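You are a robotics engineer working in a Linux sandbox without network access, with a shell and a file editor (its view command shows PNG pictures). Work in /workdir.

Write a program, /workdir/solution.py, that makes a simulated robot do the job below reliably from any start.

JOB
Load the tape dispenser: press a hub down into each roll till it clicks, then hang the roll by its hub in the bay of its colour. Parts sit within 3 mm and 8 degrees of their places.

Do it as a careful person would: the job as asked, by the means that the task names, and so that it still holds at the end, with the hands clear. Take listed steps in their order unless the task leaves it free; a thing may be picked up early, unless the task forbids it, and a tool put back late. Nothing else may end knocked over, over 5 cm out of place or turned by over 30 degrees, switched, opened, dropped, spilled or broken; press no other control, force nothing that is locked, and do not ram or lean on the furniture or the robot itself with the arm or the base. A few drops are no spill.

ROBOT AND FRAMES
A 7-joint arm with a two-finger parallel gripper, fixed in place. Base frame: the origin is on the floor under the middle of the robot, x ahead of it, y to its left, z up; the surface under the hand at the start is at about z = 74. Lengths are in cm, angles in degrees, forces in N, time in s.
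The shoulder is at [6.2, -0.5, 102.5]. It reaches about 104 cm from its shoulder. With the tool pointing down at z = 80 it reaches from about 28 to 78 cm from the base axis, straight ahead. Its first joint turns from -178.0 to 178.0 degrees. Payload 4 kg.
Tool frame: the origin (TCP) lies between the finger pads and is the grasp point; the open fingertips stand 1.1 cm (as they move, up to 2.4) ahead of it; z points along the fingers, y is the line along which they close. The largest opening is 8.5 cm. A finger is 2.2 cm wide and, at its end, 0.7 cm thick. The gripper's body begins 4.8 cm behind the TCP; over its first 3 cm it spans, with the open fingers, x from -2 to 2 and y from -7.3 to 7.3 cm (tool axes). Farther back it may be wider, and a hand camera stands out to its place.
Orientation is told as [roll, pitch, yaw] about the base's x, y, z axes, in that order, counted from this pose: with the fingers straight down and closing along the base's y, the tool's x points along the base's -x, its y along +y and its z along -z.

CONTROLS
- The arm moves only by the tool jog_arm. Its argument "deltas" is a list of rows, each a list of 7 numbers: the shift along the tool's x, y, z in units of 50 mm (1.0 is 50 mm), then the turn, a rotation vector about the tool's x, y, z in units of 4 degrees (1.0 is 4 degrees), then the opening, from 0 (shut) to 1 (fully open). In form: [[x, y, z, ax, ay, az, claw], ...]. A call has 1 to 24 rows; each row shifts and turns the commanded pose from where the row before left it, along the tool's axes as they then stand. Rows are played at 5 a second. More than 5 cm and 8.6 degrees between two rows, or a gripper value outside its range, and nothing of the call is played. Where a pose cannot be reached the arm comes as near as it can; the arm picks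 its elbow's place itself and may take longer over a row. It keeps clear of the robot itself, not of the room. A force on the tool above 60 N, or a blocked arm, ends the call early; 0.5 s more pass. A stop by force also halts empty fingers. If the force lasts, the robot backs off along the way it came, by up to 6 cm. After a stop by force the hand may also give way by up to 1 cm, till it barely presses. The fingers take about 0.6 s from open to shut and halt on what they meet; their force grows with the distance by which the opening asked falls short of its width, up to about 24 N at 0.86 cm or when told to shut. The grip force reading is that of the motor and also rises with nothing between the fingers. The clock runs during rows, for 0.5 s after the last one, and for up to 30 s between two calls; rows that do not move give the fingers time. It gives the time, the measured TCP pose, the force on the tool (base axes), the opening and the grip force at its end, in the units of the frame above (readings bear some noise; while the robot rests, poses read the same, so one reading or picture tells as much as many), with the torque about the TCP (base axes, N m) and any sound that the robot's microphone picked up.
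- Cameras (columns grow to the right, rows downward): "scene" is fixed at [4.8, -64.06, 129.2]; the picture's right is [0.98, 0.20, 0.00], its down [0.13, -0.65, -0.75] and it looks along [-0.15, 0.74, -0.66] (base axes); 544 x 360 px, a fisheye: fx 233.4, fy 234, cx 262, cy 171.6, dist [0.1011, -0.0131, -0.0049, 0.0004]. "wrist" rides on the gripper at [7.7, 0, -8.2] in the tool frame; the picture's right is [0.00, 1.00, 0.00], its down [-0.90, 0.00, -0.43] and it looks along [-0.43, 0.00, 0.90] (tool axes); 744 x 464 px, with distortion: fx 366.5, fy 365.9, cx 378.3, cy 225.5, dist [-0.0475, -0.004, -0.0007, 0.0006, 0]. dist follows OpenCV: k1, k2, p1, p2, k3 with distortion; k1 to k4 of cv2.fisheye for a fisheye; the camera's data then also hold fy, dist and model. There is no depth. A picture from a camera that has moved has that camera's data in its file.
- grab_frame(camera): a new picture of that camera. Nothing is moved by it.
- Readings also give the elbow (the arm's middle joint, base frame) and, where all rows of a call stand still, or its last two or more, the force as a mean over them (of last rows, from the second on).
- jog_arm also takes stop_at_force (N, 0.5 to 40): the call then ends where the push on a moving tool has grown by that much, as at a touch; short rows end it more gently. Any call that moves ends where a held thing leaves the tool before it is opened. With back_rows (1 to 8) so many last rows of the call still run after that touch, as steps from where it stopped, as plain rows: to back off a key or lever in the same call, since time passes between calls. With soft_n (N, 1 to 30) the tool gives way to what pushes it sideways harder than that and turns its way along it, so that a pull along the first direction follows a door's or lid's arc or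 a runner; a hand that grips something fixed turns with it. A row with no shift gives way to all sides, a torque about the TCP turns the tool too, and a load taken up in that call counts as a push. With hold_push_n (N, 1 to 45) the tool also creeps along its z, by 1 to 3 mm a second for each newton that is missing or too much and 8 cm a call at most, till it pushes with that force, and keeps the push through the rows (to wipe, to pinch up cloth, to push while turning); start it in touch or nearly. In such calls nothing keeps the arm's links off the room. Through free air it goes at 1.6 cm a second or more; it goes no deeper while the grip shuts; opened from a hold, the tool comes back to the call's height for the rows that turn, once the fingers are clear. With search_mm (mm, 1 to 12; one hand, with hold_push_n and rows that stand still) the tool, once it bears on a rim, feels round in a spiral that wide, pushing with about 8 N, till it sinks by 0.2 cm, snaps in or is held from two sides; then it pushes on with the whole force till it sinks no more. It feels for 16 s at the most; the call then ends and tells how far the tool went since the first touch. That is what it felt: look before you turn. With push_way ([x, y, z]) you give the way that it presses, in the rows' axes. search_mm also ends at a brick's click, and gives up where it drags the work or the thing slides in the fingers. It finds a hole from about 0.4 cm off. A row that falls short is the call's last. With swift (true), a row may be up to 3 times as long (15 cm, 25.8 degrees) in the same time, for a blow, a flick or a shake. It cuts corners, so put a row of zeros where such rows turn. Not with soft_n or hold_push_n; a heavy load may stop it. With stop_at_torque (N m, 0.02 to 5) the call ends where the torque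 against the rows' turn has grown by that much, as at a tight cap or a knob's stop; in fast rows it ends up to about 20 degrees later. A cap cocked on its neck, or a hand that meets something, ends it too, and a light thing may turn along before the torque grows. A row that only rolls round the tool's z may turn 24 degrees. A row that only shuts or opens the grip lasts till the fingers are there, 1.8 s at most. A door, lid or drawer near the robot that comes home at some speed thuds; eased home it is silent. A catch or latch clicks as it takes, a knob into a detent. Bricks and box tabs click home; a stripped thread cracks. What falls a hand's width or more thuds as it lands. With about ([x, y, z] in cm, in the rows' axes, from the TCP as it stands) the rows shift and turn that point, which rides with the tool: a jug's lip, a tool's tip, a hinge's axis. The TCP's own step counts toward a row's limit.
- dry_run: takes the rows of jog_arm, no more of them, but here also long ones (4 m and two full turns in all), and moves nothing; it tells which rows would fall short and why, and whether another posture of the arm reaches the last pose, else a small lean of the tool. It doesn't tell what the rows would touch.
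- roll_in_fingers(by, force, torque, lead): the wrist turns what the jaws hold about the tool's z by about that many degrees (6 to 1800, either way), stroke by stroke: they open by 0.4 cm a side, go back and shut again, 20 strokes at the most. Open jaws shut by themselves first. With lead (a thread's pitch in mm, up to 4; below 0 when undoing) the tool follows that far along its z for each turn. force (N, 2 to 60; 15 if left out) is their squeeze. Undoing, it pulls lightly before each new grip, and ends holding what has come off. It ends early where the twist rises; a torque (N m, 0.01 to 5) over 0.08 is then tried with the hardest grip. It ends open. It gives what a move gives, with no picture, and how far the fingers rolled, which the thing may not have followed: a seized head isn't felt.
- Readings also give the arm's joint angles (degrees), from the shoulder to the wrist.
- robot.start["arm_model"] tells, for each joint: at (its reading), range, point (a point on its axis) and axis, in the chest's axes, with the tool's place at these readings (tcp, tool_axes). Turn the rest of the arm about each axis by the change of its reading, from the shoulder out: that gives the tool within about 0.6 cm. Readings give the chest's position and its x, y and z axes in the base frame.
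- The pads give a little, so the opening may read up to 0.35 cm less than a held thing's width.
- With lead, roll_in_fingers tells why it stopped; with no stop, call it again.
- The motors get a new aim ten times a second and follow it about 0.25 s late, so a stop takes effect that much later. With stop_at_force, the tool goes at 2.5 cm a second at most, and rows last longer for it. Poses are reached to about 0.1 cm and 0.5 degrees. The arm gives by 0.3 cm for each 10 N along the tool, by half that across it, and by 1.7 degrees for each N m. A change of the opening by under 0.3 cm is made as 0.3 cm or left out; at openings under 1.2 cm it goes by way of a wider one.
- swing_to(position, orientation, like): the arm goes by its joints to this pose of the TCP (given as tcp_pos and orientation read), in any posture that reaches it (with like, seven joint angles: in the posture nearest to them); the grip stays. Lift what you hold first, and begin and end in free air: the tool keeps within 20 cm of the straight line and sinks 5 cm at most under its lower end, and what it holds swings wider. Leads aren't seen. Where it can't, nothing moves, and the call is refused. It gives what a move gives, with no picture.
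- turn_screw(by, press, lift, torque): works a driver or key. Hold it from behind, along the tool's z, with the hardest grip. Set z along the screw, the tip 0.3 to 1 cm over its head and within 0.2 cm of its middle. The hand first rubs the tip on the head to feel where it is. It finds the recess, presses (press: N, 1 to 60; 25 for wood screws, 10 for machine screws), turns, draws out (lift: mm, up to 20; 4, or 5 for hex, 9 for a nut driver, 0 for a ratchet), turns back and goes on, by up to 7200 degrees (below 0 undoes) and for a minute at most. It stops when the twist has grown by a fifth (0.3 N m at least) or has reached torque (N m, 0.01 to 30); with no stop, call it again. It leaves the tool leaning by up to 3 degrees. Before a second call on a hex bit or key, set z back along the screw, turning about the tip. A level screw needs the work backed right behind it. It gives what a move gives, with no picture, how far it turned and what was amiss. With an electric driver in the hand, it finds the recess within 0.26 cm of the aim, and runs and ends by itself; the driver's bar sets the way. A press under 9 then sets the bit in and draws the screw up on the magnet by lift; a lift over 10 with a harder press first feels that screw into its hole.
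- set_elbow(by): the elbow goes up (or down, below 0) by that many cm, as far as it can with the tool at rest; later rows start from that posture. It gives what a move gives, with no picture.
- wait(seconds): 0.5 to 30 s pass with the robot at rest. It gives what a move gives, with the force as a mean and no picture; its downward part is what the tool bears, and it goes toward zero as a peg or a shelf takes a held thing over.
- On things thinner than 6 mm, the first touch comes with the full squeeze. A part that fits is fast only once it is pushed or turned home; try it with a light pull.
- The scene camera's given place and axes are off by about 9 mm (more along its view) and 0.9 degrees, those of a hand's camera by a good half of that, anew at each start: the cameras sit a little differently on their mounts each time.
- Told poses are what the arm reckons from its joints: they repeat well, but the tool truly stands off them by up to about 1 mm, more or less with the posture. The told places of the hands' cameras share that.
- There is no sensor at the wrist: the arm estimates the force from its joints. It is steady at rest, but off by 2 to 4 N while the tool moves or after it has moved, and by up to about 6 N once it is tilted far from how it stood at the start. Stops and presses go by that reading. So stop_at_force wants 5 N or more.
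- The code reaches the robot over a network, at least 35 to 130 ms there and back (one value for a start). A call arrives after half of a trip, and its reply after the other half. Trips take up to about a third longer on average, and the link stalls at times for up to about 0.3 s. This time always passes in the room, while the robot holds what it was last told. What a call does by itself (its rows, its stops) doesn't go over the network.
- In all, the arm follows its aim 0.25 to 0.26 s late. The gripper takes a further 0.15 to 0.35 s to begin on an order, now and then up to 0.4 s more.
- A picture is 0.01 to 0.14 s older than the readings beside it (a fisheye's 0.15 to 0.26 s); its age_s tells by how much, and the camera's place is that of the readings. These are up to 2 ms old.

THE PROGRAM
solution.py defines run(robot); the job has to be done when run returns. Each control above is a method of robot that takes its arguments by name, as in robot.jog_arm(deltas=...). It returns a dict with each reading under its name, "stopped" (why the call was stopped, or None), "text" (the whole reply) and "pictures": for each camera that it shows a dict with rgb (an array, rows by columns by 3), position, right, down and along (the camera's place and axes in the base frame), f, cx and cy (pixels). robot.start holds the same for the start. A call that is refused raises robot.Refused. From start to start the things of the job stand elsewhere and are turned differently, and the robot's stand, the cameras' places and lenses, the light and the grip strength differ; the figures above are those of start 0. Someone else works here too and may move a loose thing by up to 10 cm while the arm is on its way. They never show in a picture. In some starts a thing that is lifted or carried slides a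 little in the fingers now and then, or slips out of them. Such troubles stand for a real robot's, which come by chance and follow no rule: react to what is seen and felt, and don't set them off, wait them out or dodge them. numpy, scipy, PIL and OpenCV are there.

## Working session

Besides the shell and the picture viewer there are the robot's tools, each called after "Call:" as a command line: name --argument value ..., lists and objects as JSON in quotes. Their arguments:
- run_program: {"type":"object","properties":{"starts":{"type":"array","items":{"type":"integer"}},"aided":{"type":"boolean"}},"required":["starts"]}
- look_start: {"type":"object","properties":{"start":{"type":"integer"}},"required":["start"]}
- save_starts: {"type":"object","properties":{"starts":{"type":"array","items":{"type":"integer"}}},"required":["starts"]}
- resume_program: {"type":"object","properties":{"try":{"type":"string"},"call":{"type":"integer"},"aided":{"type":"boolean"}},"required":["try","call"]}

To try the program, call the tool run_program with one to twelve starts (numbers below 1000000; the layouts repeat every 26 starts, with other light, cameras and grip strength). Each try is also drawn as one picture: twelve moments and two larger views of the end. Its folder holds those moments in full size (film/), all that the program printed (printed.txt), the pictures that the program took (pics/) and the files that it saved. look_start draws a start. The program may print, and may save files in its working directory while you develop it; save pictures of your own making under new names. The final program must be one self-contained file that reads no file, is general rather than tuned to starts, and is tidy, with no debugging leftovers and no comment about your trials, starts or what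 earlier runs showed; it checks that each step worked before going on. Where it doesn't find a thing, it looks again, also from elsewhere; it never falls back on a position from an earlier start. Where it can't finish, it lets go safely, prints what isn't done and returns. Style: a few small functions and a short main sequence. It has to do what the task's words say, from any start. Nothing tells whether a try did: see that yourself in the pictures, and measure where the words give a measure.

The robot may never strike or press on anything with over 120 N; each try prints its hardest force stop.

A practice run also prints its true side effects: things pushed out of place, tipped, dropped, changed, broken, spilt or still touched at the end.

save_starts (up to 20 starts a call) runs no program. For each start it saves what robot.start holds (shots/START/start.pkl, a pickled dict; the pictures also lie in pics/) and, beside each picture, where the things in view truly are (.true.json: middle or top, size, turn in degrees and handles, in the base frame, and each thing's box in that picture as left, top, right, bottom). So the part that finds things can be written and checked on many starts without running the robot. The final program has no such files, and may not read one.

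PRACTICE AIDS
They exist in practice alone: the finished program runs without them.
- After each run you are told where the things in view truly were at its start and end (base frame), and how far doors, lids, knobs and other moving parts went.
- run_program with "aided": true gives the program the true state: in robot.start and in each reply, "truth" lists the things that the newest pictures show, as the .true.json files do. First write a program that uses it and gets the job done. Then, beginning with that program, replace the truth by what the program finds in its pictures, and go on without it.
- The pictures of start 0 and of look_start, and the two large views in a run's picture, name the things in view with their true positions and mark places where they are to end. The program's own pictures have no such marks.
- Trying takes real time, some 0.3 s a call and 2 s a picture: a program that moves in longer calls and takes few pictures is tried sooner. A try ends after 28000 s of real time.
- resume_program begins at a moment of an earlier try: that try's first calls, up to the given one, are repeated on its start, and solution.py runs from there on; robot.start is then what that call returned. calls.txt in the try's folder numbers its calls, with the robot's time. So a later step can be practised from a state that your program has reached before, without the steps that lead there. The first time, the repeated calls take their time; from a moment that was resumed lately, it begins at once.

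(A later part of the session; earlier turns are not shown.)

```bash
cd /workdir; cat src/c_arm.py src/d_scene.py
```

```text
# ---------------------------------------------------------------- the arm

class Arm:
    """The robot's controls and its kinematics."""

    def __init__(self, robot):
        self.robot, self.reply, self.asked = robot, robot.start, robot.start["gripper_width"]
        model = robot.start["arm_model"]
        chest = pose(robot.start["chest position"], np.array(robot.start["chest axes"]).T)
        self.zero, self.limits = np.array(model["at"]), np.array(model["range"])
        self.pivots = apply(chest, np.array(model["point"]))
        self.hinges = unit(np.array(model["axis"]) @ chest[:3, :3].T)
        self.home = chest @ pose(model["tcp"], np.array(model["tool_axes"]).T)
        self.mount, self.held, self.ordered, self.clicked = np.eye(4), None, self.tool, False

    @property
    def tool(self):
        return pose(self.reply["tcp_pos"], Rotation.from_euler("xyz", self.reply["orientation"], True).as_matrix() @ DOWN)

    @property
    def joints(self):
        return np.array(self.reply["joint angles"])

    @property
    def opening(self):
        return min(round(self.reply["gripper_width"], 1), 8.5)

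    @property
    def points(self):
        """The surface of the hand and of what it holds, in the tool's frame."""
        held = [apply(self.held.frame, skin(self.held.shape))] if self.held else []
        return np.vstack([hand_points(self.opening), *held])

    def forward(self, joints):
        """For each posture: the tool's pose, and a point on and the axis of each joint."""
        frames, pivots, hinges = np.tile(np.eye(4), (len(joints), 1, 1)), [], []
        for change, pivot, hinge in zip((joints - self.zero).T, self.pivots, self.hinges):
            pivots.append(frames[:, :3, :3] @ pivot + frames[:, :3, 3])
            hinges.append(frames[:, :3, :3] @ hinge)
            frames[:, :3, :3] = frames[:, :3, :3] @ turn(np.outer(change, hinge))
            frames[:, :3, 3] = pivots[-1] - frames[:, :3, :3] @ pivot
        return frames @ self.home, np.stack(pivots, 1), np.stack(hinges, 1)

    def may_reach(self, tools):
        """A quick test whether the wrist would be within the arm's length of the shoulder."""
        wrist = (tools @ inv(self.home) @ np.r_[self.pivots[5], 1])[..., :3]
        return norm(wrist - self.pivots[1], axis=-1) < norm(np.diff(self.pivots[1:6:2], axis=0), axis=1).sum() + 1

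    def solve(self, tools, joints):
        """Postures that reach the tool poses from the given ones, with the elbow's swivel kept, and their ease."""
        joints = joints.copy()
        for _ in range(22):
            frames, pivots, hinges = self.forward(joints)
            twist = Rotation.from_matrix(tools[:, :3, :3] @ frames[:, :3, :3].swapaxes(1, 2)).as_rotvec()
            error = np.hstack([(tools - frames)[:, :3, 3] / 30, twist])
            slopes = np.dstack([np.cross(hinges, frames[:, None, :3, 3] - pivots) / 30, hinges])
            slopes[:, 2] = 0
            step = (slopes @ np.linalg.solve(slopes.swapaxes(1, 2) @ slopes + 2e-3 * np.eye(6), error[..., None]))[..., 0]
            joints += np.degrees(step / np.maximum(1, 2 * abs(step).max(1, keepdims=True)))
            joints[:, 3] = joints[:, 3].clip(min=5)
        return joints, norm(error, axis=1) < 0.004

    def ease(self, joints):
        """How well a posture keeps off the joint limits and the straight elbow and wrist; below 0 is unfit."""
        room = np.minimum(joints - self.limits[:, 0], self.limits[:, 1] - joints).min(-1)
        room = np.minimum(room, np.minimum(joints[..., 3] - 8, 1.5 * abs(joints[..., 5]) - 10))
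        return np.where(room < 4, -np.inf, room.clip(max=20) / 20 + 0.5 - abs(joints[..., 2]) / 200 - abs(joints[..., 4]) / 700)

    def postures(self, tools, hovers):
        """The easiest posture at each hover pose from which the matching tool pose is reached, with its ease."""
        swivels = (0, -22, 22, -45, 45)
        seeds = np.array([[np.degrees(np.arctan2(t[1, 3], t[0, 3])), 40, s, 70, 0, 50, 0] for s in swivels for t in tools])
        low, low_reached = self.solve(np.tile(tools, (len(swivels), 1, 1)), seeds)
        high, high_reached = self.solve(np.tile(hovers, (len(swivels), 1, 1)), low)
        both = np.stack([low, high])
        both = np.concatenate([both, both * (1, 1, 1, 1, 1, -1, 1) + (0, 0, 0, 0, 180, 0, 180)], 1)
        both -= np.round(both[0] / 360) * 360
        reached = np.tile(low_reached & high_reached & (abs(high - low).max(1) < 40), 2)
        ease = np.where(reached, self.ease(both).min(0), -np.inf).reshape(-1, len(tools))
        best = ease.argmax(0), np.arange(len(tools))
        return both[1].reshape(-1, len(tools), 7)[best], ease[best]

    def note(self, reply):
        self.reply = reply
        self.clicked |= any(sound in str(reply.get("heard")) for sound in ("snap", "click"))
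        if reply["stopped"]:
            self.ordered = self.tool
        if self.held and (self.opening < self.asked + 0.25 or "left the tool" in str(reply["stopped"])):
            self.held = None
            raise Setback("the thing is not in the fingers")

    def play(self, rows, **options):
        self.note(self.robot.jog_arm(deltas=[[*map(float, row), min(self.asked / 8.5, 1.0)] for row in rows], **options))

    def slide(self, goal, step=2.0, force=None):
        """Moves the tool straight to a pose. Returns False if something stopped it on the way."""
        change, self.ordered = inv(self.ordered) @ goal, goal
        twist = Rotation.from_matrix(change[:3, :3]).as_rotvec(degrees=True)
        count = int(max(norm(change[:3, 3]) / step, norm(twist) / 4)) + 1
        rows = [np.r_[change[:3, 3] @ turn(twist * i / count) / 5, twist / 4] / count for i in range(count)]
        for first in range(0, count, 24):
            self.play(rows[first:first + 24], **({"stop_at_force": force} if force else {}))
            if self.reply["stopped"]:
                return False
        return True

    def press(self):
        """Pushes down on what is under the fingers, and eases off again."""
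        start = self.ordered
        self.slide(shifted(start, -2.8 * Z), 0.12, 30)
        self.slide(start, 0.5)

    def feel_for_hole(self):
        """Rubs what the fingers grip round on the surface under it, till it sinks in."""
        self.play([np.zeros(6)] * 4, hold_push_n=25, search_mm=4, push_way=(-self.tool[2, :3]).tolist())
        self.ordered = self.tool

    def swing(self, joints, halvings=4):
        goal = self.forward(joints[None])[0][0]
        angles = Rotation.from_matrix(goal[:3, :3] @ DOWN).as_euler("xyz", True)
        try:
            reply = self.robot.swing_to(position=goal[:3, 3].tolist(), orientation=angles.tolist(), like=joints.tolist())
        except self.robot.Refused as refusal:
            if not halvings:
                raise Setback(f"a move was refused: {refusal}")
            self.swing((self.joints + joints) / 2, halvings - 1)
            return self.swing(joints, halvings - 1)
        self.ordered = goal
        self.note(reply)
        if reply["stopped"]:
            raise Setback(f"a move was stopped: {reply['stopped']}")

    def travel(self, joints, relief):
        for stop in route(self, relief, joints):
            self.swing(stop)

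    def fingers(self, opening):
        self.asked = opening
        self.play([np.zeros(6)] * 2)

    def look(self):
        picture = self.robot.grab_frame(camera="wrist")["pictures"]["wrist"]
        return View(picture, Thing(finger_shape(self.opening), self.tool), self.mount)


# ---------------------------------------------------------------- keeping clear

class Relief:
    """Height maps of the things on the table, grown by ever wider margins."""

    CELL, CORNER, SIZE = 0.2, np.array([10, -80]), (550, 850)
    MARGINS = (0.12, 0.25, 0.5, 1.0, 2.0, 4.0, 6.0)

    def __init__(self, things, table):
        heights = np.full(self.SIZE, table, np.float32)
        for thing in things:
            for piece, planes in zip(thing.shape.pieces, thing.shape.planes):
                cells = self.cells(apply(thing.frame, piece))
                window = tuple(slice(low, high + 1) for low, high in zip(cells.min(0), cells.max(0)))
                places = np.moveaxis(np.mgrid[window], 0, -1) * self.CELL + self.CORNER
                planes = planes @ inv(thing.frame)
                rise = np.where(abs(planes[:, 2]) < 1e-4, 1e-4, planes[:, 2])
                levels = -(places @ planes[:, :2].T + planes[:, 3]) / rise
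                top = levels[..., rise > 0].min(-1)
                heights[window] = np.maximum(heights[window], np.where(top > levels[..., rise < 0].max(-1), top, 0))
        disks = [cv2.getStructuringElement(cv2.MORPH_ELLIPSE, (2 * round(m / self.CELL) + 1,) * 2) for m in self.MARGINS]
        self.heights, self.maps = heights, np.dstack([cv2.dilate(heights, disk) + m for disk, m in zip(disks, self.MARGINS)])

    def cells(self, points):
        return np.rint((points[..., :2] - self.CORNER) / self.CELL).astype(int).clip(0, np.subtract(self.SIZE, 1))

    def ground(self, points):
        """The points moved up or down onto the surface."""
        cells = self.cells(points)
        return points * (1, 1, 0) + self.heights[cells[..., 0], cells[..., 1], None] * Z

    def room(self, points):
        """How many of the margins each point keeps."""
        cells = self.cells(points)
        return (points[..., 2:] > self.maps[cells[..., 0], cells[..., 1]]).sum(-1)

    def hand_room(self, tools, points):
        """The margins kept by the hand at each tool pose. Its body is allowed one less than its fingers."""
        return (self.room(apply(tools, points)) - (points[:, 2] < -4)).min(-1).clip(0)

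    def arm_clear(self, arm, joints):
        pivots = arm.forward(joints)[1]
        forearm = np.linspace(pivots[:, 3], pivots[:, 5], 8, axis=1)
        return (self.room(forearm) == len(self.MARGINS)).all(1)


def route(arm, relief, goal):
    """Postures to pass on a way to the goal posture that keeps the hand clear."""
    start, points = arm.joints, arm.points
    ends = arm.forward(np.array([start, goal]))[0]
    wanted, floor = min(4, relief.hand_room(ends, points).min()), min(TABLE + 8, apply(ends, points)[..., 2].min() - 0.5)

    def clear(way):
        joints = np.vstack([spread(a, b, 4) for a, b in zip(way, way[1:])])
        tools = arm.forward(joints)[0]
        return (norm(tools[:, :2, 3], axis=1).min() > 35 and apply(tools, points)[..., 2].min() > floor
                and relief.hand_room(tools, points).min() >= wanted and relief.arm_clear(arm, joints).all())

    for attempt in range(1500):
        shares = np.sort(RANDOM.uniform(0, 1, min(attempt, 1 + attempt % 2)))
        wander = RANDOM.normal((0, -1, 0, 0.5, 0, 0, 0), (0.5, 0.6, 0.5, 1, 1, 1, 1), (len(shares), 7))
        stops = start + np.outer(shares, goal - start) + wander * (2 + attempt / 50)
        way = [start, *stops.clip(arm.limits[:, 0] + 5, arm.limits[:, 1] - 5), goal]
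        if clear(way):
            return [q for a, b in zip(way, way[1:]) for q in np.linspace(a, b, int(abs(b - a).max() / 90) + 2)[1:]]
    raise Setback("no clear way was found")


# ---------------------------------------------------------------- finding the things

LENS = pose((7.7, 0, -8.2), np.array([(0, 1, 0), (-0.902, 0, -0.431), (-0.431, 0, 0.902)]).T)
LOOKOUTS = [(57, -20, 22), (57, 8, 22), (57, 34, 22), (72, 30, 36), (72, 5, 36), (72, -20, 36)]
MAT_TINT = np.array([80, 110, 80])
TINTS = {"cream": (205, 172, 122), "red": (170, 45, 36), "blue": (54, 80, 138), "green": (64, 124, 56)}


def aim(target, distance, heading, lean):
    """The tool pose from which the camera sees the target, with the fingers leaning towards heading."""
    axes = turn((heading - 180) * Z) @ turn(lean * Y) @ DOWN
    return pose(target - axes @ apply(LENS, distance * Z), axes)


def tint_gaps(found):
    """How unlike each found colour is to each of the rolls' tints, with little regard to brightness."""
    gaps = np.log(np.array(found) + 15)[..., None, :] - np.log(np.array(list(TINTS.values())) + 15)
    return norm(gaps - 0.7 * gaps.mean(-1, keepdims=True), axis=-1)


def by_colour(items, found):
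    """Gives each of the colours' names to one of the items, by the colours found on them."""
    return {name: items[i] for name, i in zip(TINTS, linear_sum_assignment(tint_gaps(found).T)[1])}


def is_pale(rgb):
    red, green, blue = np.moveaxis(rgb, -1, 0)
    return (red > 0.97 * green) & (red < 1.55 * blue) & (green > 90)


def rolls_on(block):
    return [Thing(ROLL, pose(hole + 0.95 * Z)) for hole in apply(block.frame, HOLES)]


def in_bore(roll):
    """The frames of a hub that stands in a roll, more or less deep."""
    return [pose(roll.centre + height * Z) for height in (0.2, 0.75, 1.3)]


def resting(shape, tilt):
    """How high the middle of a round part stands over a surface that it touches at this tilt."""
    return -(np.vstack(shape.pieces) @ tipped(0, tilt)[2]).min() * Z


def all_ways(step):
    return [axes for tilt in np.arange(step / 2, 180, step) for axes in headings(step / np.sin(np.radians(tilt)), tilt)]


class Chart:
    """The table as seen from above, at a height over the known things. Colours are scaled to the mat's tint."""

    CELL = 0.4

    def __init__(self, views, things, height):
        xs, ys = np.arange(34, 108, self.CELL), np.arange(-52, 62, self.CELL)
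        self.ground = Relief(things, TABLE).ground(grid(xs, ys, [0]).reshape(len(xs), len(ys), 3))
        self.places = self.ground + height * Z
        rgb = colours(views, self.places.reshape(-1, 3)).reshape(self.places.shape)
        green = self.share(rgb[..., 1] > 1.1 * rgb[..., ::2].max(-1), 2) > 0.7
        count, labels, stats, _ = cv2.connectedComponentsWithStats(green.astype(np.uint8))
        if count < 2 or stats[1:, 4].max() * self.CELL ** 2 < 500:
            raise Setback("the mat was not found")
        self.mat = labels == 1 + stats[1:, 4].argmax()
        self.balance = MAT_TINT / np.median(rgb[self.mat], 0)
        self.rgb = (rgb * self.balance).astype(np.float32)
        red, green, blue = np.moveaxis(self.rgb, 2, 0)
        self.wood = (red > 1.6 * blue) & (red > green) & (green > 1.2 * blue)
        self.dark = (green < 100) & ~self.mat

    def share(self, mask, width):
        return cv2.blur(mask.astype(np.float32), (round(width / self.CELL),) * 2)

    def local(self, thing):
        return np.moveaxis(apply(inv(thing.frame), self.places), 2, 0)

    def blobs(self):
        """Where edges of all directions meet, unlike along a plain border."""
        gx, gy = (cv2.Sobel(np.log(self.rgb + 20), cv2.CV_32F, *order, scale=1 / 8) for order in ((1, 0), (0, 1)))
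        weight = 1 / ((gx * gx + gy * gy).sum(2) + 0.04 ** 2)
        xx, xy, yy = (cv2.GaussianBlur(p.sum(2) * weight, (0, 0), 3.5) for p in (gx * gx, gx * gy, gy * gy))
        return xx + yy - np.hypot(xx - yy, 2 * xy) > 0.25


class Scene:
    """What is known of the things on the table, and the looking that it takes."""

    def __init__(self, arm):
        self.arm, self.fixtures, self.rolls, self.hubs, self.bays = arm, {}, {}, [], {}
        self.calibrated, self.lifted, self.laid_down, self.tries, self.stray = False, None, [], [], 0

    @property
    def things(self):
        return [t for t in (*self.fixtures.values(), *self.rolls.values(), *self.hubs) if t.present]

    def parts(self, shape):
        return [thing for thing in self.things if thing.shape is shape]

    def others(self, *without):
        return [thing for thing in self.things if thing not in without]

    def relief(self, *without):
        if "leaflet" not in self.fixtures:
            return Relief([], TABLE + 8)
        return Relief([Thing(SURROUNDINGS, self.fixtures["mat"].frame), *self.others(*without)], TABLE)

    def holes(self):
        """The frames of a roll that lies on a hole of the block, either way up."""
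        return [roll.frame @ side for roll in rolls_on(self.fixtures["roll block"]) for side in (np.eye(4), OVER)]

    def seats(self, name):
        """The frames of a roll that hangs in the bay of this colour, either way round."""
        return [self.fixtures["dispenser"].frame @ pose(SEAT + self.bays[name] * X, tipped(way, 90)) for way in (0, 180)]

    def filled(self):
        """The rolls on the block in which a hub stands, each with that hub."""
        return {roll: hub for roll in self.parts(ROLL) for hub in self.parts(HUB)
                if hub.sits_in(in_bore(roll)) and roll.sits_in(self.holes(), 1.0)}

    def ready(self):
        """The empty rolls that lie on a hole of the block."""
        return [roll for roll in self.parts(ROLL) if roll not in self.filled() and roll.sits_in(self.holes(), 0.7)]

    def undone(self):
        """The colours of the rolls that do not yet hang by their hubs in their bays."""
        loaded = self.parts(LOADED_ROLL)
        return [name for name in TINTS if self.rolls.get(name) not in loaded or not self.rolls[name].sits_in(self.seats(name))]

    def tries_on(self, part):
        """How often a step was begun on such a part where this one now is."""
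        return sum(tried.shape is part.shape and norm(tried.centre - part.centre) < 1.5 for tried in self.tries)

    def look_from(self, tools):
        """Takes a picture from one of the tool poses, the earlier the better."""
        tools, relief = np.array(tools), self.relief()
        joints, ease = self.arm.postures(tools, tools)
        merit = np.where(relief.hand_room(tools, self.arm.points) >= 5, ease, -np.inf) - 0.2 * np.arange(len(tools))
        if merit.max() == -np.inf:
            raise Setback("no place to look from was in reach")
        self.arm.travel(joints[merit.argmax()], relief)
        return self.arm.look()

    def look_at(self, target, distance, side=0, swivel=0):
        bearing = np.degrees(np.arctan2(target[1], target[0]))
        return self.look_from([shifted(aim(target, distance + back, bearing + swivel * part, lean), turn(bearing * Z) @ Y * side)
                               for back in (0, 6) for part in (1, 0.6) for lean in (22, 32, 44)])

    def survey(self):
        """Looks over the whole table and finds all things afresh."""
        held = [self.lifted] if self.arm.held else []
        if not held:
            self.arm.fingers(8.5)
        places = np.array(LOOKOUTS) + RANDOM.uniform(-self.stray, self.stray, (len(LOOKOUTS), 3))
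        views = [self.look_from([aim(np.array([x, y, TABLE]), 41, 0, lean + more) for more in (0, 8)]) for x, y, lean in places]
        self.find_fixtures(views)
        self.hubs, self.laid_down = [part for part in held if part.shape is HUB], []
        self.find_rolls(views, Chart(views, self.fixtures.values(), 1.8), held)
        if any(roll.shape is ROLL for roll in self.rolls.values()):
            self.find_hubs(views, Chart(views, self.things, 1.3))

    def find(self, name, shape, views, centres, rotations):
        """Confirms a fixture where it was last seen, or else searches for it."""
        thing = self.fixtures.get(name)
        if thing:
            before = thing.share
            fit([thing], views, self.things, FLAT, (3, 2, 2))
        if not thing or thing.share < 0.85 * before:
            guesses = search(shape, views, centres, rotations, blur=2, count=5)
            thing = guesses and best_fit(guesses, views, [], FLAT, (8, 5, 3, 2))
        if not thing or thing.share < 0.3:
            raise Setback(f"the {name} was not found")
        self.fixtures[name] = thing
        return thing

    def find_fixtures(self, views):
        chart = Chart(views, [], 0.6)
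        axes = turn(((cv2.minAreaRect(chart.places[chart.mat][:, :2].astype(np.float32))[2] + 45) % 90 - 45) * Z)
        x, y, _ = (chart.places[chart.mat] @ axes).T
        middle = axes @ (x.min() + 27.6, (y.min() + y.max()) / 2, TABLE)
        x, y, _ = chart.local(Thing(MAT, pose(middle, axes)))
        covered = (abs(x + 8) < 20) & (abs(y) < 31) & (chart.share(chart.mat, 9) < 0.2)
        block = self.find("roll block", ROLL_BLOCK, views, chart.places[covered & (chart.share(chart.wood, 15) > 0.3)],
                          headings(3, span=90))
        if not self.calibrated:
            self.calibrate(block, views)
        self.find("mat", MAT, views, around(middle, 2, 0.4), [axes @ a for a in headings(1, span=6)])
        self.find("leaflet", LEAFLET, views, chart.places[(abs(x - 8) < 5) & (abs(y) < 5)], [axes @ a for a in headings(2, span=30)])
        covered &= norm(chart.places - block.centre, axis=2) > 13
        self.find("hub block", HUB_BLOCK, views, chart.places[covered & (chart.share(chart.wood, 9) > 0.6)], headings(3, span=90))
        dark = chart.share(chart.dark, 16) * covered
        self.find("dispenser", DISPENSER, views, chart.places[(dark > 0.8 * dark.max()) & covered], headings(4))

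    def calibrate(self, block, views):
        """Finds how the camera truly sits on the hand, from pictures of the rolls taken from several sides."""
        close = [self.look_at(block.centre, far, swivel=swivel) for far, swivel in ((32, 0), (22, 0), (25, 80), (25, -80))]
        fit([block], views + close, rolls_on(block), FLAT, (24, 20, 20, 16, 12, 10, 8, 6, 5), calibrate=True)
        things = [block, *rolls_on(block)]
        fit(things, views + close, things, FLAT, (8, 6, 5, 3, 3, 2, 2, 2), calibrate=True)
        if sorted(thing.share for thing in things)[-3] < 0.7:
            self.arm.mount[:] = np.eye(4)
            raise Setback("the camera could not be calibrated")
        self.calibrated = True
        for view in views:
            view.mask_fingers()

    def sort_colours(self, views, chart):
        """Tells which roll on the block and which bay has which colour."""
        rolls = [best_fit(search(ROLL, views, around(roll.centre, 1, 0.2), [np.eye(3)]) + [roll], views, [], FLAT)
                 for roll in rolls_on(self.fixtures["roll block"])]
        self.rolls = by_colour(rolls, [tint(roll, views, rolls) * chart.balance for roll in rolls])
        strips = [apply(self.fixtures["dispenser"].frame, grid((x - 0.4, x, x + 0.4), np.arange(-2, 5.1, 0.5), [0.82])) for x in BAYS]
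        self.bays = by_colour(BAYS, [np.median(colours(views, strip), 0) * chart.balance for strip in strips])

    def within_reach(self, chart):
        """The part of the chart that is on the table and not behind the leaflet."""
        x, y, _ = chart.local(self.fixtures["mat"])
        along, across, _ = chart.local(self.fixtures["leaflet"])
        return (abs(y) < 47) & (x > -38) & (x < 22) & ((along < -0.5) | (abs(across) > 22))

    def sift(self, guesses, views, chart, least):
        """Fits the guesses, and yields those that fit so well, the best first, each with its colour."""
        for guess in guesses:
            size = (6, 4, 3, 2, 2) if guess.shape is not HUB else (4, 3, 2, 2)
            fit([guess], views, self.things, FLAT if abs(guess.axis[2]) > 0.999 else FREE * 0.3, size)
        for guess in sorted(guesses, key=lambda guess: -guess.share):
            taken = [part for part in self.things if part.shape in (HUB, LOADED_ROLL, guess.shape)]
            if guess.share > least and all(norm(guess.centre - part.centre) > 3.5 for part in taken):
                yield guess, tint(guess, views, self.things) * chart.balance

    def find_rolls(self, views, chart, held):
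        """Looks for each roll where it was last seen, then in the holes and bays and wherever its colour shows."""
        if not self.rolls:
            self.sort_colours(views, chart)
        for roll in self.rolls.values():
            roll.present = False
        for widely, (i, roll) in itertools.product((False, True), enumerate(self.rolls.values())):
            if roll.present or roll in held:
                continue
            guesses = self.roll_guesses(roll.shape, views, chart, i) if widely else [Thing(roll.shape, roll.frame)]
            for found, colour in self.sift(guesses, views, chart, 0.45 if widely else 0.6):
                if tint_gaps(colour).argmin() == i:
                    roll.frame, roll.share, roll.present = found.frame, found.share, True
                    break

    def roll_guesses(self, shape, views, chart, colour):
        unlike = chart.share(tint_gaps(chart.rgb)[..., colour].clip(max=0.5), 2.8) + ~self.within_reach(chart)
        ground = chart.ground.reshape(-1, 3)[np.argsort(unlike.ravel())[:700]]
        centres = np.vstack([ground + height * Z for height in np.arange(1.0, 5.6, 0.6)])
        sockets = self.holes() + [seat for name in TINTS for seat in self.seats(name)]
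        return [Thing(shape, frame) for frame in sockets] + search(shape, views, centres, all_ways(20), blur=2, count=25)

    def find_hubs(self, views, chart):
        likely = self.within_reach(chart) & chart.blobs() & (chart.share(is_pale(chart.rgb), 1.2) > 0.7)
        ground = (chart.ground[likely][:, None] + grid((-0.1, 0.1), (-0.1, 0.1), [0])).reshape(-1, 3)
        guesses = [guess for tilt in (81, 139) for guess in search(HUB, views, ground + resting(HUB, tilt), headings(10, tilt), count=30)]
        guesses += [Thing(HUB, pose(p)) for p in apply(self.fixtures["hub block"].frame, grid((-3.3, 3.3), (-3.3, 3.3), [2.65]))]
        guesses += [Thing(HUB, frame) for roll in self.parts(ROLL) for frame in in_bore(roll)]
        for hub, colour in self.sift(guesses, views, chart, 0.36):
            if is_pale(colour):
                self.hubs.append(hub)

    def examine(self, part):
        """Looks closely at a part that lies askew, from three sides, to learn just how it lies and if it is there."""
        self.arm.fingers(8.5)
        views = [self.look_at(part.centre, 20, side) for side in (-8, 0, 8)]
        guesses = search(part.shape, views, around(part.centre, 1.2, 0.15, (-0.4, 0, 0.4)), all_ways(12.5), blur=1.4, count=8)
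        found = best_fit(guesses + [Thing(part.shape, part.frame)], views, self.others(part), FREE)
        part.frame, part.share, part.present = found.frame, found.share, found.share > 0.42

    def confirm(self, thing, view, others=(), freedom=FLAT, slack=0):
        """Corrects a thing's pose by one more picture, if it is off by more than the slack, or finds that it has gone."""
        for way in (freedom, FREE):
            found = best_fit([Thing(thing.shape, thing.frame)], [view], [*others, *self.others(thing)], way, (6, 4, 3, 2, 2))
            if found.share > np.clip(0.65 * thing.share, 0.3, 0.5):
                thing.frame = found.frame if norm(found.centre - thing.centre) > slack else thing.frame
                return
        raise Setback("a thing is not where it should be")
```

```bash
cd /workdir; cat src/e_plan.py src/f_job.py
```

```text
# ---------------------------------------------------------------- choosing grips

HOVER = 7.0
SPINS = np.array([pose(axes=axes) for axes in headings(10)])
ROOM_MERIT = np.array([-np.inf, -2.5, 0, 1, 1.5, 1.7, 1.7, 1.7])


def grip(lean, across, depth, width, height):
    """A thing's pose in the tool frame.

    Its axis leans from the back of the hand towards the camera. The point at that height on its
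    axis lies across from the middle of the pads and by depth behind the fingertips.
    """
    axes = turn((180 - lean) * Y)
    return pose((across, 0, fingertip(width) - depth) - height * axes[:, 2], axes)


class Handling:
    """One way to take a thing: its width there, the opening of the fingers, and the grips to choose from."""

    def __init__(self, width, opening, grips):
        self.width, self.opening, self.grips = width, opening, np.array(grips)
        self.points = hand_points(width, opening)


def hub_handling(width, play, heights, leans, acrosses, depth):
    """All such grips in which the pads keep off the wider parts of the hub."""
    wider = skin(HUB, 0.3)[abs(skin(HUB, 0.3)[:, 1]) > width / 2 + 0.02]
    grips = [grip(lean, across, depth, width, height) for height, lean, across in grid(heights, leans, acrosses)]
    inside = [(abs(x) < 1.3) & (z < fingertip(width) + 0.2) for x, _, z in (apply(g, wider).T for g in grips)]
    return Handling(width, width + play, [g for g, hit in zip(grips, inside) if not hit.any()])


BY_FLANGE = Handling(3.1, 4.3, [grip(lean, -across * np.clip(lean / 20, -1, 1), 0.6, 3.1, 1.1)
                                for lean in range(-40, 81, 10) for across in (0.45, 0.15)])
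STEEP = (-120, -100, -80, -60, 60, 70, 80, 90, 100, 110, 120, 135)
ANY_HUB_HOLD = [hub_handling(3.1, 1.0, [1.1], STEEP, (-0.6, 0, 0.6), 0.55),
                hub_handling(2.6, 1.0, [0, -0.4], STEEP, (-0.7, 0, 0.7), 0.5),
                hub_handling(0.8, 0.9, [-1.95, 1.95], STEEP, (-0.7, 0.7), 0.4),
                Handling(4.5, 5.4, [pose((across, 0, fingertip(4.5) - 0.45), turn(side * X))
                                    for across, side in grid((-0.6, 0, 0.6), (-90, 90))])]
RIM_GRIPS = [grip(lean, 0, 1.0, 5.6, 1.1 * abs(np.sin(np.radians(lean))) + np.cos(np.radians(lean)) - 0.55)
             for lean in (-50, -40, -20, 20, 40, 50, 60, 70, 80)]
BY_RIM = Handling(5.6, 7.0, RIM_GRIPS + [g @ OVER for g in RIM_GRIPS])
BY_PIN = Handling(0.8, 1.8, [grip(lean, -0.65 * np.sign(lean), 0, 0.8, 1.25 + 0.45 * abs(np.sin(np.radians(lean))))
                             for lean in (-20, -10, 10, 20, 30, 40)])
USUAL_HOLD = {HUB: BY_FLANGE, ROLL: BY_RIM, LOADED_ROLL: BY_RIM}
ANY_HOLD = {HUB: ANY_HUB_HOLD, ROLL: [BY_RIM], LOADED_ROLL: [BY_RIM]}
HANDY_GRIPS = {HUB: BY_FLANGE.grips[-5:-4], ROLL: BY_RIM.grips[3::9], LOADED_ROLL: BY_RIM.grips[5::9]}
RESTING_TILTS = {HUB: (81,), ROLL: (0, 180), LOADED_ROLL: (28, 152)}


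def raised(tools, by):
    """The tool poses lifted as steeply as the fingers can go without moving along their closing line."""
    closing, result = tools[..., :3, 1], tools.copy()
    result[..., :3, 3] += by * unit(Z - closing * closing[..., 2:])
    return result


class Choice:
    """For each grip and each frame of a round thing: the best tool pose, the posture above it, and their merit."""

    def __init__(self, arm, relief, frames, grips, points):
        tools = np.array(frames)[None, :, None] @ SPINS @ inv(grips)[:, None, None]
        merit, joints = np.full(tools.shape[:3], -np.inf), np.zeros(tools.shape[:3] + (7,))
        usable = (tools[..., 2, 2] < -0.1) & (abs(tools[..., 2, 1]) < 0.45) & arm.may_reach(tools)
        merit[usable] = ROOM_MERIT[[relief.hand_room(np.array([t, raised(t, 2)]), points).min() for t in tools[usable]]]
        usable = np.isfinite(merit)
        if usable.any():
            joints[usable], ease = arm.postures(tools[usable], raised(tools[usable], HOVER))
            merit[usable] += ease - 3 * abs(tools[usable][:, 2, 1]) - 1.3 * tools[usable][:, 2, 0] ** 4
        best = *np.indices(merit.shape[:2]), merit.argmax(2)
        self.merit, self.tool, self.joints = merit[best], tools[best], joints[best]


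class Goals:
    """Frames in which a part may be set down, and how welcome each is.

    They ride on the target, if there is one. The part may go in deeper by sink, as far as the fingers allow.
    """

    def __init__(self, target, frames, bonus=0, sink=0):
        self.target, self.frames, self.bonus, self.sink = target, np.array(frames), bonus, sink
        self.origin = target and target.frame

    def now(self, i):
        return self.target.frame @ inv(self.origin) @ self.frames[i] if self.target else self.frames[i]


class Move:
    """The best way to take a part with one handling, so that it can be set down in one of the goals."""

    def __init__(self, scene, part, handling, goals):
        self.part, self.handling, self.goals, self.merit = part, handling, goals, -np.inf
        relief = scene.relief(part)
        picks = Choice(scene.arm, relief, [part.frame], handling.grips, handling.points)
        best = [i for i in np.argsort(-picks.merit[:, 0])[:12] if np.isfinite(picks.merit[i, 0])]
        if best:
            places = Choice(scene.arm, relief, goals.frames, handling.grips[best], handling.points)
            merit = (picks.merit[best] + places.merit + goals.bonus).max(1) + RANDOM.normal(0, 0.1 * scene.stray, len(best))
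            i = best[merit.argmax()]
            self.merit, self.grip, self.tool, self.joints = merit.max(), handling.grips[i], picks.tool[i, 0], picks.joints[i, 0]


def aims(scene, part):
    """Where a part has to go next. Far rolls get their hubs first, while the hand still has room beside them."""
    if part.shape is HUB:
        return [Goals(roll, [pose(roll.centre + 1.5 * Z)], norm(roll.centre[:2]) / 15 - 5, sink=1.3) for roll in scene.ready()]
    if part.shape is LOADED_ROLL:
        return [Goals(scene.fixtures["dispenser"], scene.seats(name), (1, 0)) for name in TINTS if scene.rolls[name] is part]
    relief = scene.relief(part)
    frames = [shifted(hole, 0.1 * Z) for hole in scene.holes() if relief.room(hole[:3, 3] + 2 * circle(8)).min() > 1]
    return [Goals(scene.fixtures["roll block"], frames, sink=0.1)] if frames else []


def resting_places(scene, part):
    """Where a part can be laid down on the mat, best so that it is handy for taking it up again."""
    relief, shape = scene.relief(part), part.shape
    spots = apply(scene.fixtures["mat"].frame, grid(np.arange(-22, 0, 3), np.arange(-24, 25, 3), [0.6]))
    spots = spots[np.argsort(norm(spots[:, :2] - (58, 0), axis=1) - 100 * relief.room(spots + 4.2 * Z))[:24:2]]
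    frames = [pose(spot + resting(shape, tilt), axes) for spot in spots for tilt in RESTING_TILTS[shape] for axes in headings(45, tilt)]
    handy = Choice(scene.arm, relief, frames, HANDY_GRIPS[shape], USUAL_HOLD[shape].points).merit.max(0).clip(min=-2)
    askew = [pose(spots[0] + resting(shape, tilt), axes) for tilt in (20, 50, 139) for axes in headings(60, tilt)]
    return Goals(None, frames + askew, np.r_[handy - 3.5, np.full(len(askew), -12)], sink=0.3)


# ---------------------------------------------------------------- taking and setting down

def lower(arm, tool, force=8):
    """Comes down to a tool pose, feeling for the last part of the way. Returns by how much it fell short."""
    if arm.slide(raised(tool, 3.2), 0.5, 12):
        arm.slide(tool, 0.15, force)
    return arm.tool[2, 3] - tool[2, 3]


def back_off(scene):
    """Lifts the hand, if it is down among the things."""
    arm = scene.arm
    if scene.relief().hand_room(arm.tool, arm.points) < 6:
        arm.slide(shifted(arm.ordered, HOVER * Z) if arm.held else raised(arm.ordered, HOVER), 1.0)


def grasp(arm, handling):
    arm.fingers(max(handling.width - 1.1, 0))
    if abs(arm.opening - handling.width + 0.1) > 0.35:
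        arm.fingers(handling.opening)
        raise Setback("the fingers did not close on the part")


def take(scene, move):
    arm, part = scene.arm, move.part
    arm.fingers(move.handling.opening)
    arm.travel(move.joints, scene.relief())
    before = part.frame
    scene.confirm(part, arm.look())
    if lower(arm, part.frame @ inv(before) @ move.tool) > 0.3:
        raise Setback("the fingers met something")
    grasp(arm, move.handling)
    arm.held, scene.lifted, part.present = Thing(part.shape, move.grip), part, False
    if not arm.slide(shifted(arm.ordered, HOVER * Z), 0.8):
        raise Setback("the part could not be lifted")


def locate_held(scene, view):
    """Measures how the held part sits in the fingers, unless it is hidden, and returns it as it stands in the room."""
    arm, tool = scene.arm, scene.arm.tool
    held, others = Thing(arm.held.shape, tool @ arm.held.frame), [view.fingers, *scene.things]
    if visible(held.edges(view.eye)[0], held, view, others).mean() < 0.4:
        return held
    slides = np.arange(-1.2, 1.3, 0.1)
    centres = held.centre + grid(slides, [0], slides) @ tool[:3, :3].T
    guesses = [Thing(held.shape, held.frame), *search(held.shape, [view], centres, [held.frame[:3, :3]], blur=2)]
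    found = best_fit(guesses, [view], others, SLIDING, (6, 4, 3, 2))
    fit([found], [view], others, SLIDING + (0, 0, 0, 0.5, 0.5, 0.5), (3, 3, 2, 2))
    if found.share < 0.55:
        rotations = [turn(by * tool[:3, 1]) @ held.frame[:3, :3] for by in range(-90, 91, 6)]
        guesses = search(held.shape, [view], 2 * centres - held.centre, rotations, blur=2, count=6) or guesses
        turned = best_fit(guesses, [view], others, FREE)
        found = turned if turned.share > found.share + 0.2 else found
    if found.share < 0.35 or abs((found.centre - held.centre) @ tool[:3, 1]) > 0.5:
        return held
    arm.held.frame = inv(tool) @ found.frame
    return found


def aligned(arm, goal):
    """The tool pose nearest to the present one that brings the held part to the goal, in any spin about its axis."""
    axis = (arm.tool @ arm.held.frame)[:3, 2]
    axes = turn(unit(np.cross(axis, goal[:3, 2])) * angle(axis, goal[:3, 2])) @ arm.tool[:3, :3]
    return pose(goal[:3, 3] - axes @ arm.held.frame[:3, 3], axes)


def lower_held(scene, goal, sink, points):
    """Lowers the held part into the goal, a little aside along its axis if it catches. Returns by how much it missed."""
    arm, relief, short = scene.arm, scene.relief(), 2.7
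    arm.slide(shifted(aligned(arm, goal), 3 * Z), 0.5, 12)
    locate_held(scene, arm.look())
    tools = np.array([shifted(aligned(arm, goal), -deeper * Z) for deeper in np.arange(0, sink + 0.05, 0.1)])
    tool = tools[(relief.hand_room(tools[1:], points) >= 2).sum()]
    for aside in (0, 0.18, -0.18):
        end = shifted(tool, aside * goal[:3, 2] * (1, 1, 0))
        arm.slide(shifted(end, (short + 0.3) * Z))
        arm.slide(end, 0.15, 8)
        short = arm.tool[2, 3] - end[2, 3]
        if short < 0.35 or sink:
            break
    return short


def deliver(scene, goals):
    """Brings the held part into one of the goals and lets go of it there. Returns whether it could."""
    arm, part = scene.arm, scene.lifted
    for _ in range(3):
        hold = Handling(arm.opening, arm.opening + 1.2, [arm.held.frame])
        choice = Choice(arm, scene.relief(), goals.frames, hold.grips, hold.points)
        merit = choice.merit[0] + goals.bonus + RANDOM.normal(0, 0.1 * scene.stray, len(goals.frames))
        if merit.max() == -np.inf:
            break
        arm.travel(choice.joints[0, merit.argmax()], scene.relief())
        view = arm.look()
        held = locate_held(scene, view)
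        if goals.target:
            scene.confirm(goals.target, view, [held], slack=0.25)
        goal = goals.now(merit.argmax())
        if angle(held.axis, goal[:3, 2]) < 10 and seat(scene, goal, goals, hold.points):
            part.frame, part.present, arm.held = shifted(goal, -goals.sink * Z), True, None
            arm.fingers(hold.opening)
            back_off(scene)
            return True
        back_off(scene)
    return False


def seat(scene, goal, goals, points):
    """Lowers the held part, and tells whether it got far enough down without giving way in the fingers."""
    short = lower_held(scene, goal, goals.sink, points)
    if not goals.target:
        return short < 1.5
    meant = scene.arm.tool @ scene.arm.held.frame
    return short < 0.35 and (not goals.sink or locate_held(scene, scene.arm.look()).sits_in([meant], 0.5))


def set_down(scene, first):
    """Delivers the held part to the first of these goals that works, or else lays it on the mat."""
    if not any(deliver(scene, goals) for goals in first):
        deliver(scene, resting_places(scene, scene.lifted))
        raise Setback("a part could not be put in its place")


def transfer(scene, part):
    """Moves a part to one of its aims, or first lays it down handier. Returns False if it cannot be taken."""
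    if not part.level:
        scene.examine(part)
    moves = [Move(scene, part, USUAL_HOLD[part.shape], goals) for goals in aims(scene, part) if part.present]
    if part.present and all(move.merit < 2.5 for move in moves) and part not in scene.laid_down:
        goals = resting_places(scene, part)
        moves += [Move(scene, part, handling, goals) for handling in ANY_HOLD[part.shape]]
        scene.laid_down.append(part)
    if all(move.merit == -np.inf for move in moves):
        return False
    move = max(moves, key=lambda move: move.merit)
    take(scene, move)
    set_down(scene, [move.goals])
    return True


# ---------------------------------------------------------------- the job

def press_home(scene, hub, roll):
    """Takes a hub that stands in a roll by its pin, brings it over the block's hole and presses it till it clicks."""
    arm = scene.arm
    choice = Choice(arm, scene.relief(roll, hub), [pose(roll.centre)], BY_PIN.grips, BY_PIN.points)
    best = np.unravel_index(choice.merit.argmax(), choice.merit.shape)
    if choice.merit[best] == -np.inf:
        return False
    from_roll, arm.clicked = shifted(choice.tool[best], -roll.centre), False
    arm.fingers(BY_PIN.opening)
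    arm.travel(choice.joints[best], scene.relief())
    view = arm.look()
    for thing, freedom in ((scene.fixtures["roll block"], FLAT), (roll, FLAT), (hub, SLIDING)):
        scene.confirm(thing, view, freedom=freedom)
    if roll not in scene.filled():
        raise Setback("a hub does not stand straight in its roll")
    hole = min((frame[:3, 3] for frame in scene.holes()), key=lambda hole: norm(hole - roll.centre))
    lower(arm, shifted(from_roll, roll.centre + 0.3 * Z), 6)
    grasp(arm, BY_PIN)
    arm.slide(shifted(arm.ordered, (hole - roll.centre) * (1, 1, 0)), 0.1)
    roll.frame, hub.frame = pose(hole), pose(hole + 0.2 * Z)
    for action in (arm.press, arm.feel_for_hole, arm.press):
        if not arm.clicked:
            action()
    arm.fingers(BY_PIN.opening)
    if not arm.clicked:
        raise Setback("a hub did not click")
    roll.shape, hub.present = LOADED_ROLL, False
    back_off(scene)
    return True


def hang(scene, roll, name):
    """Hangs a roll in its bay, and looks how it has come to rest."""
    if not transfer(scene, roll):
        return False
    if name not in scene.undone():
        scene.confirm(roll, scene.look_at(roll.centre, 22), freedom=FREE)
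        if name in scene.undone():
            raise Setback("a roll does not hang straight")
    return True


def due_steps(scene):
    """What can be done next, in the order of the job: each a function, the part that it moves, and more arguments."""
    filled, ready = scene.filled(), scene.ready()
    hangs = [(hang, scene.rolls[name], name) for name in scene.undone() if scene.rolls[name] in scene.parts(LOADED_ROLL)]
    return ([(press_home, hub, roll) for roll, hub in filled.items()]
            + [(transfer, roll) for roll in scene.parts(ROLL) if roll not in (*filled, *ready)]
            + [(transfer, hub) for hub in scene.parts(HUB) if ready and hub not in filled.values()]
            + sorted(hangs, key=lambda step: norm(step[1].centre)))


def next_step(scene):
    """Does the first step that is due, putting off those that have failed before. Returns False if none can be done."""
    if scene.arm.held:
        set_down(scene, aims(scene, scene.lifted))
    for step, part, *arguments in sorted(due_steps(scene), key=lambda due: scene.tries_on(due[1]) // 2):
        scene.tries.append(Thing(part.shape, part.frame))
        if step(scene, part, *arguments):
            return True
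    return False


def let_go_safely(scene):
    """Sets what is still held down on whatever is under it, and lifts the hand clear."""
    arm = scene.arm
    if arm.held:
        arm.held = None
        arm.slide(shifted(arm.ordered, (TABLE + 3 - arm.ordered[2, 3]) * Z), 0.3, 8)
        arm.fingers(min(arm.opening + 1.2, 8.5))
    back_off(scene)


def run(robot):
    scene = Scene(Arm(robot))
    for attempt in range(16):
        scene.stray = min(attempt, 4)
        try:
            back_off(scene)
            scene.survey()
            if not scene.undone():
                return print("All four rolls hang in their bays.")
            while next_step(scene):
                pass
        except (Setback, robot.Refused) as setback:
            print(f"Looking again: {setback}.")
    let_go_safely(scene)
    print("Not seen to hang in its bay at the end:", ", ".join(scene.undone()) or "the last roll")
```

```bash
cd /workdir; cat dev/dbg.py lg.sh dev/t.py; cat dev/p7.py dev/p8.py; ls runs dev
```

```text
# ---- debugging wrappers (not part of the final program)
import pickle, time, traceback
np.set_printoptions(suppress=True, linewidth=200, precision=2, legacy='1.25')
LOG = open('log.txt', 'w'); STATE = dict(n=0, t=0, truth=None, view=None)
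def log(*a): print(f"[{STATE['t']:.0f}]", *a, file=LOG, flush=True)
class Spy:
    def __init__(self, robot): self._r = robot; self.start = robot.start; self.Refused = robot.Refused; self.calls = 0
    def __getattr__(self, name):
        def call(**k):
            r = getattr(self._r, name)(**k); self.calls += 1; STATE['t'] = r.get('time', STATE['t'])
            if name == 'grab_frame':
                STATE['truth'] = r.get('truth'); STATE['pic'] = r['pictures'][k['camera']]
            elif name == 'jog_arm' or r['stopped']:
                extra = {a: b for a, b in r.items() if a not in ('time', 'tcp_pos', 'orientation', 'force', 'moment', 'gripper_width', 'grasp_force', 'joint angles', 'elbow', 'chest position', 'chest axes', 'text', 'pictures', 'truth', 'mean force') and b and 'joints allow' not in a and not a.startswith('stopped in')}
                if r['stopped']: extra['stopped'] = r['stopped'][:90]
                log(f'  #{self.calls}', name[:3], len(k.get('deltas', [])), k.get('stop_at_force', ''), r['tcp_pos'], 'F', r['force'], 'w', r['gripper_width'], extra or '')
            return r
        return call
_look = Arm.look
def look(self):
    v = _look(self); v.n = STATE['n']; STATE['n'] += 1; v.truth = STATE['truth']
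    d = dict(STATE['pic']); d.update(truth=v.truth, tcp=self.reply['tcp_pos'], ori=self.reply['orientation'], width=self.opening, mount=self.mount.copy())
    d['rgb'] = cv2.imencode('.png', d['rgb'])[1]
    pickle.dump(d, open(f'v{v.n:03}.pk', 'wb')); log('look', v.n, f'#{self.robot.calls}', self.joints.round()); return v
Arm.look = look
NAMES = {id(s): n for n, s in list(globals().items()) if isinstance(s, Shape)}
_best_fit = best_fit
def best_fit(guesses, views, others, *a, **k):
    first = guesses[0].frame.copy() if guesses else None
    t = _best_fit(guesses, views, others, *a, **k); v = views[-1]; STATE['k'] = STATE.get('k', 0) + 1
    near = [np.array(u['centre']) for u in (v.truth or []) if 'centre' in u]
    log('fit', NAMES[id(t.shape)], 'view', v.n, f'share {t.share:.2f}', t.centre, t.axis, 'moved', t.centre - first[:3, 3], f'{angle(t.axis, first[:3, 2]):.1f}', ('err', min((t.centre - p for p in near), key=norm)) if near else '')
    if len(views) < 4:
        im = np.ascontiguousarray(v.image.clip(0, 255).astype(np.uint8)[..., ::-1])
        pts = t.edges(v.eye)[0]
        for p in v.project(pts[visible(pts, t, v, others)]): cv2.circle(im, tuple(np.round(p * 16).astype(int)), 9, (255, 0, 255), -1, cv2.LINE_AA, 4)
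        cv2.putText(im, f'{NAMES[id(t.shape)]} {t.share:.2f}', (4, 40), 0, .6, (0, 255, 255), 1)
        cv2.imwrite(f"f{v.n:03}_{STATE['k']}.jpg", im)
    return t
def traced(name):
    f = globals()[name]
    def g(*a, **k):
        log('>', name, *[x for x in a if isinstance(x, (str, int, float, np.integer))])
        r = f(*a, **k)
        if isinstance(r, (float, bool, np.bool_)): log('<', name, round(float(r), 2))
        return r
    globals()[name] = g
for _n in ('press_home', 'hang', 'take', 'lower', 'deliver', 'transfer', 'lower_held', 'back_off', 'let_go_safely', 'seat', 'set_down'):
    if _n in globals(): traced(_n)
_locate = locate_held
def locate_held(scene, view):
    arm = scene.arm; held = Thing(arm.held.shape, arm.tool @ arm.held.frame); e = held.edges(view.eye)[0]
    a, b = visible(e, held, view, [view.fingers, *scene.things]).sum(), visible(e, held, view, [view.fingers]).sum()
    r = _locate(scene, view)
    near = [np.array(u['centre']) for u in (view.truth or []) if 'centre' in u]
    log('held', NAMES[id(held.shape)], f'view {view.n} seen {a}/{b}/{len(e)} share {r.share:.2f} shift', (r.centre - held.centre) @ arm.tool[:3, :3], f'{angle(r.axis, held.axis):.1f}', ('err', min((r.centre - p for p in near), key=norm)) if near else '')
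    return r
_init = Setback.__init__
def init(self, *a): _init(self, *a); log('SETBACK', *a)
Setback.__init__ = init
_move = Move.__init__
def move(self, scene, thing, handling, *a, **k):
    _move(self, scene, thing, handling, *a, **k)
    if self.merit > -99: log(f"move w{handling.width} merit {self.merit:.1f} lean {np.degrees(np.arctan2(self.grip[0, 2], -self.grip[2, 2])):.0f}", self.goals.frames[0][:3, 3])
Move.__init__ = move
_slide = Arm.slide
def slide(self, goal, *a, **k):
    r = _slide(self, goal, *a, **k); log('     off', (self.tool - goal)[:3, 3], f'{np.degrees(Rotation.from_matrix(self.tool[:3, :3] @ goal[:3, :3].T).magnitude()):.1f}'); return r
Arm.slide = slide
_survey = Scene.survey
def survey(self):
    log('> survey'); _survey(self)
    log('survey', {k: (t.centre[:2].round(1).tolist(), round(t.share, 2)) for k, t in self.fixtures.items()})
    log('survey', {k: (t.centre.round(1).tolist(), int(angle(t.axis, Z)), round(t.share, 2), t.present) for k, t in self.rolls.items()})
    log('survey', [(t.centre.round(1).tolist(), int(angle(t.axis, Z)), round(t.share, 2)) for t in self.hubs])
Scene.survey = survey
_run = run
def run(robot):
    try: _run(Spy(robot))
    except Exception as e:
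        log(traceback.format_exc()); print('EXC', repr(e))
    log('END', time.process_time())
#!/bin/bash
# lg.sh dir [from-pattern] : compact log
sed -e "s/\"joints allow[^]]*\]//" -e "s/'mean force': \[[^]]*\],* *//" -e 's/{, */{/; s/, *}/}/; s/{}//' -e "s/array//g" -e "s/  */ /g" "$1/log.txt" | cut -c1-${W:-200}
import pickle, glob, time, sys
exec(''.join(open(f).read() for f in sorted(glob.glob('/workdir/src/*.py'))))
np.set_printoptions(suppress=True, linewidth=200, precision=3)
def load(f, mount):
    d = pickle.load(open(f, 'rb'))
    tool = pose(d['tcp'], Rotation.from_euler('xyz', d['ori'], degrees=True).as_matrix() @ DOWN)
    v = View(d, Thing(finger_shape(round(d.get('width', 8.5), 1)), tool), mount); v.truth = d.get('truth'); return v
def visible_edges(t, v, others):
    p, q = t.edges(v.eye); s = visible(p, t, v, others); return p[s], q[s]
def draw(v, things, others=(), k=1, mask=True, gamma=1):
    im = (255 * (v.image.clip(0, 255) / 255) ** gamma).astype(np.uint8)[..., ::-1].copy()
    if mask: im[(v.free - cv2.erode(v.free, np.ones((3, 3), np.uint8))) > 0] = (255, 255, 0)
    im = cv2.resize(im, None, fx=k, fy=k, interpolation=cv2.INTER_CUBIC)
    for t in things:
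        for p in v.project(visible_edges(t, v, others)[0]):
            cv2.circle(im, tuple(np.round(((p + .5) * k - .5) * 16).astype(int)), 10, (255, 0, 255), -1, cv2.LINE_AA, 4)
    return im
def crop(v, t, im, k, r=70):
    c = (v.project(t.centre) * k).astype(int); r = int(r * k)
    return cv2.copyMakeBorder(im, r + 999, r + 999, r + 999, r + 999, 0)[c[1] + 999:c[1] + 999 + 2 * r, c[0] + 999:c[0] + 999 + 2 * r]
def tile(ims, cols):
    ims = list(ims) + [0 * ims[0]] * (-len(ims) % cols)
    return np.vstack([np.hstack(ims[i:i + cols]) for i in range(0, len(ims), cols)])
def loadv(f, mount=None):
    d = pickle.load(open(f, 'rb')); d['rgb'] = cv2.imdecode(d['rgb'], 1)
    tool = pose(d['tcp'], Rotation.from_euler('xyz', d['ori'], degrees=True).as_matrix() @ DOWN)
    v = View(d, Thing(finger_shape(round(d.get('width', 8.5), 1)), tool), d['mount'] if mount is None else mount); v.truth = d.get('truth'); return v
exec(open('dev/t.py').read())
np.set_printoptions(legacy='1.25')
def truth(vs):
    T={}; H=[]
    for v in vs:
        for t in v.truth:
            T[t['name']]=t
            if t['name']=='tape hub' and all(norm(np.subtract(t['centre'],h['centre']))>1 for h in H): H.append(t)
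    return T,H
def yaw(t): return np.degrees(np.arctan2(t.frame[1,0],t.frame[0,0]))
class A: pass
for d in sorted(glob.glob('runs/00[78]_start*'))[int(sys.argv[1])::2]:
    arm=A(); arm.mount=np.eye(4); arm.fingers=lambda w: 0; arm.held=None; sc=Scene(arm)
    it=iter([load(f'{d}/s{i}.pkl',arm.mount) for i in range(6)]+[load(f'{d}/r{min(i,len(glob.glob(d+"/r?.pkl"))-1)}.pkl',arm.mount) for i in range(4)])
    vs=[]
    sc.look_from=lambda tools: (vs.append(next(it)),vs[-1])[1]
    t0=time.time(); sc.survey(); T,H=truth(vs)
    dp=sc.fixtures['dispenser']
    print(d[-3:],round(time.time()-t0,1),{k:round(t.share,2) for k,t in sc.fixtures.items()},(dp.centre-T['tape dispenser']['centre'])[:2].round(2),round((yaw(dp)-T['tape dispenser']['yaw']+180)%360-180,1))
    print('   ',list(sc.bays.values()),[round(norm(r.centre-T[k+' tape roll']['centre']),2) for k,r in sc.rolls.items()],[(round(t.share,2),round(min(norm(t.centre-h['centre']) for h in H),1)) for t in sc.hubs])
    pickle.dump(({k:(t.frame) for k,t in sc.fixtures.items()},{k:t.frame for k,t in sc.rolls.items()},[t.frame for t in sc.hubs]),open(f'{d}/scene.pk','wb'))
exec(open('dev/t.py').read())
np.set_printoptions(legacy='1.25', precision=2)
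class A: pass
rng = np.random.default_rng(0); E = []
for d in sorted(glob.glob('runs/00[78]_start*'))[int(sys.argv[1])::2]:
    mount = np.load(f'{d}/mount.npy'); out = []
    for f in sorted(glob.glob(d + '/h?0.pkl')):
        vs = [load(f, mount), load(f.replace('0.pkl', '1.pkl'), mount)]; v = vs[0]
        h = min([t for t in v.truth if t['name'] == 'tape hub'], key=lambda t: norm(v.project(np.array(t['centre'])) - (372, 232)))
        if h['tilt'] < 10: continue
        arm = A(); arm.fingers = lambda w: 0; sc = Scene(arm); it = iter(vs + [vs[0]]); sc.look_at = lambda *a: next(it)
        hub = Thing(HUB, pose(h['centre'] + rng.uniform(-.4, .4, 3), tipped(rng.uniform(0, 360), 81))); sc.examine(hub)
        out.append(f"{norm(hub.centre - h['centre']):.2f} t{angle(hub.axis, Z) - h['tilt']:.0f} s{hub.share:.2f}")
    print(d[-3:], ' | '.join(out))
dev:
base.py
cal11.npy
dbg.py
e1.py
e2.py
e3.py
e4.py
first.sh
h1.py
h2.py
h3.py
h4.py
h5.py
kin.py
m.py
m1.py
m2.py
m3.py
meas.py
model.py
p1.py
p2.py
p3.py
p4.py
p5.py
p6.py
p7.py
p8.py
q1.py
q2.py
q3.py
s1.py
t.py
v1.py
v2.py
v3.py
v4.py
v5.py
x1.py
x2.py

runs:
002_start1
004_start11
005_start11
006_start11
007_start3
008_start104
008_start105
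008_start106
008_start109
008_start111
008_start114
008_start116
008_start120
008_start121
008_start125
008_start128
008_start129
009_start105
010_start121
010_start128
010_start129
011_start121
011_start128
011_start129
012_start105
012_start121
012_start128
012_start129
013_start121
014_start130
014_start131
014_start132
014_start133
014_start134
014_start135
014_start136
014_start137
015_start131
016_start130
016_start131
016_start133
016_start135
016_start137
016_start138
016_start139
016_start140
017_start130
017_start131
017_start133
017_start135
017_start137
017_start138
017_start139
017_start140
```

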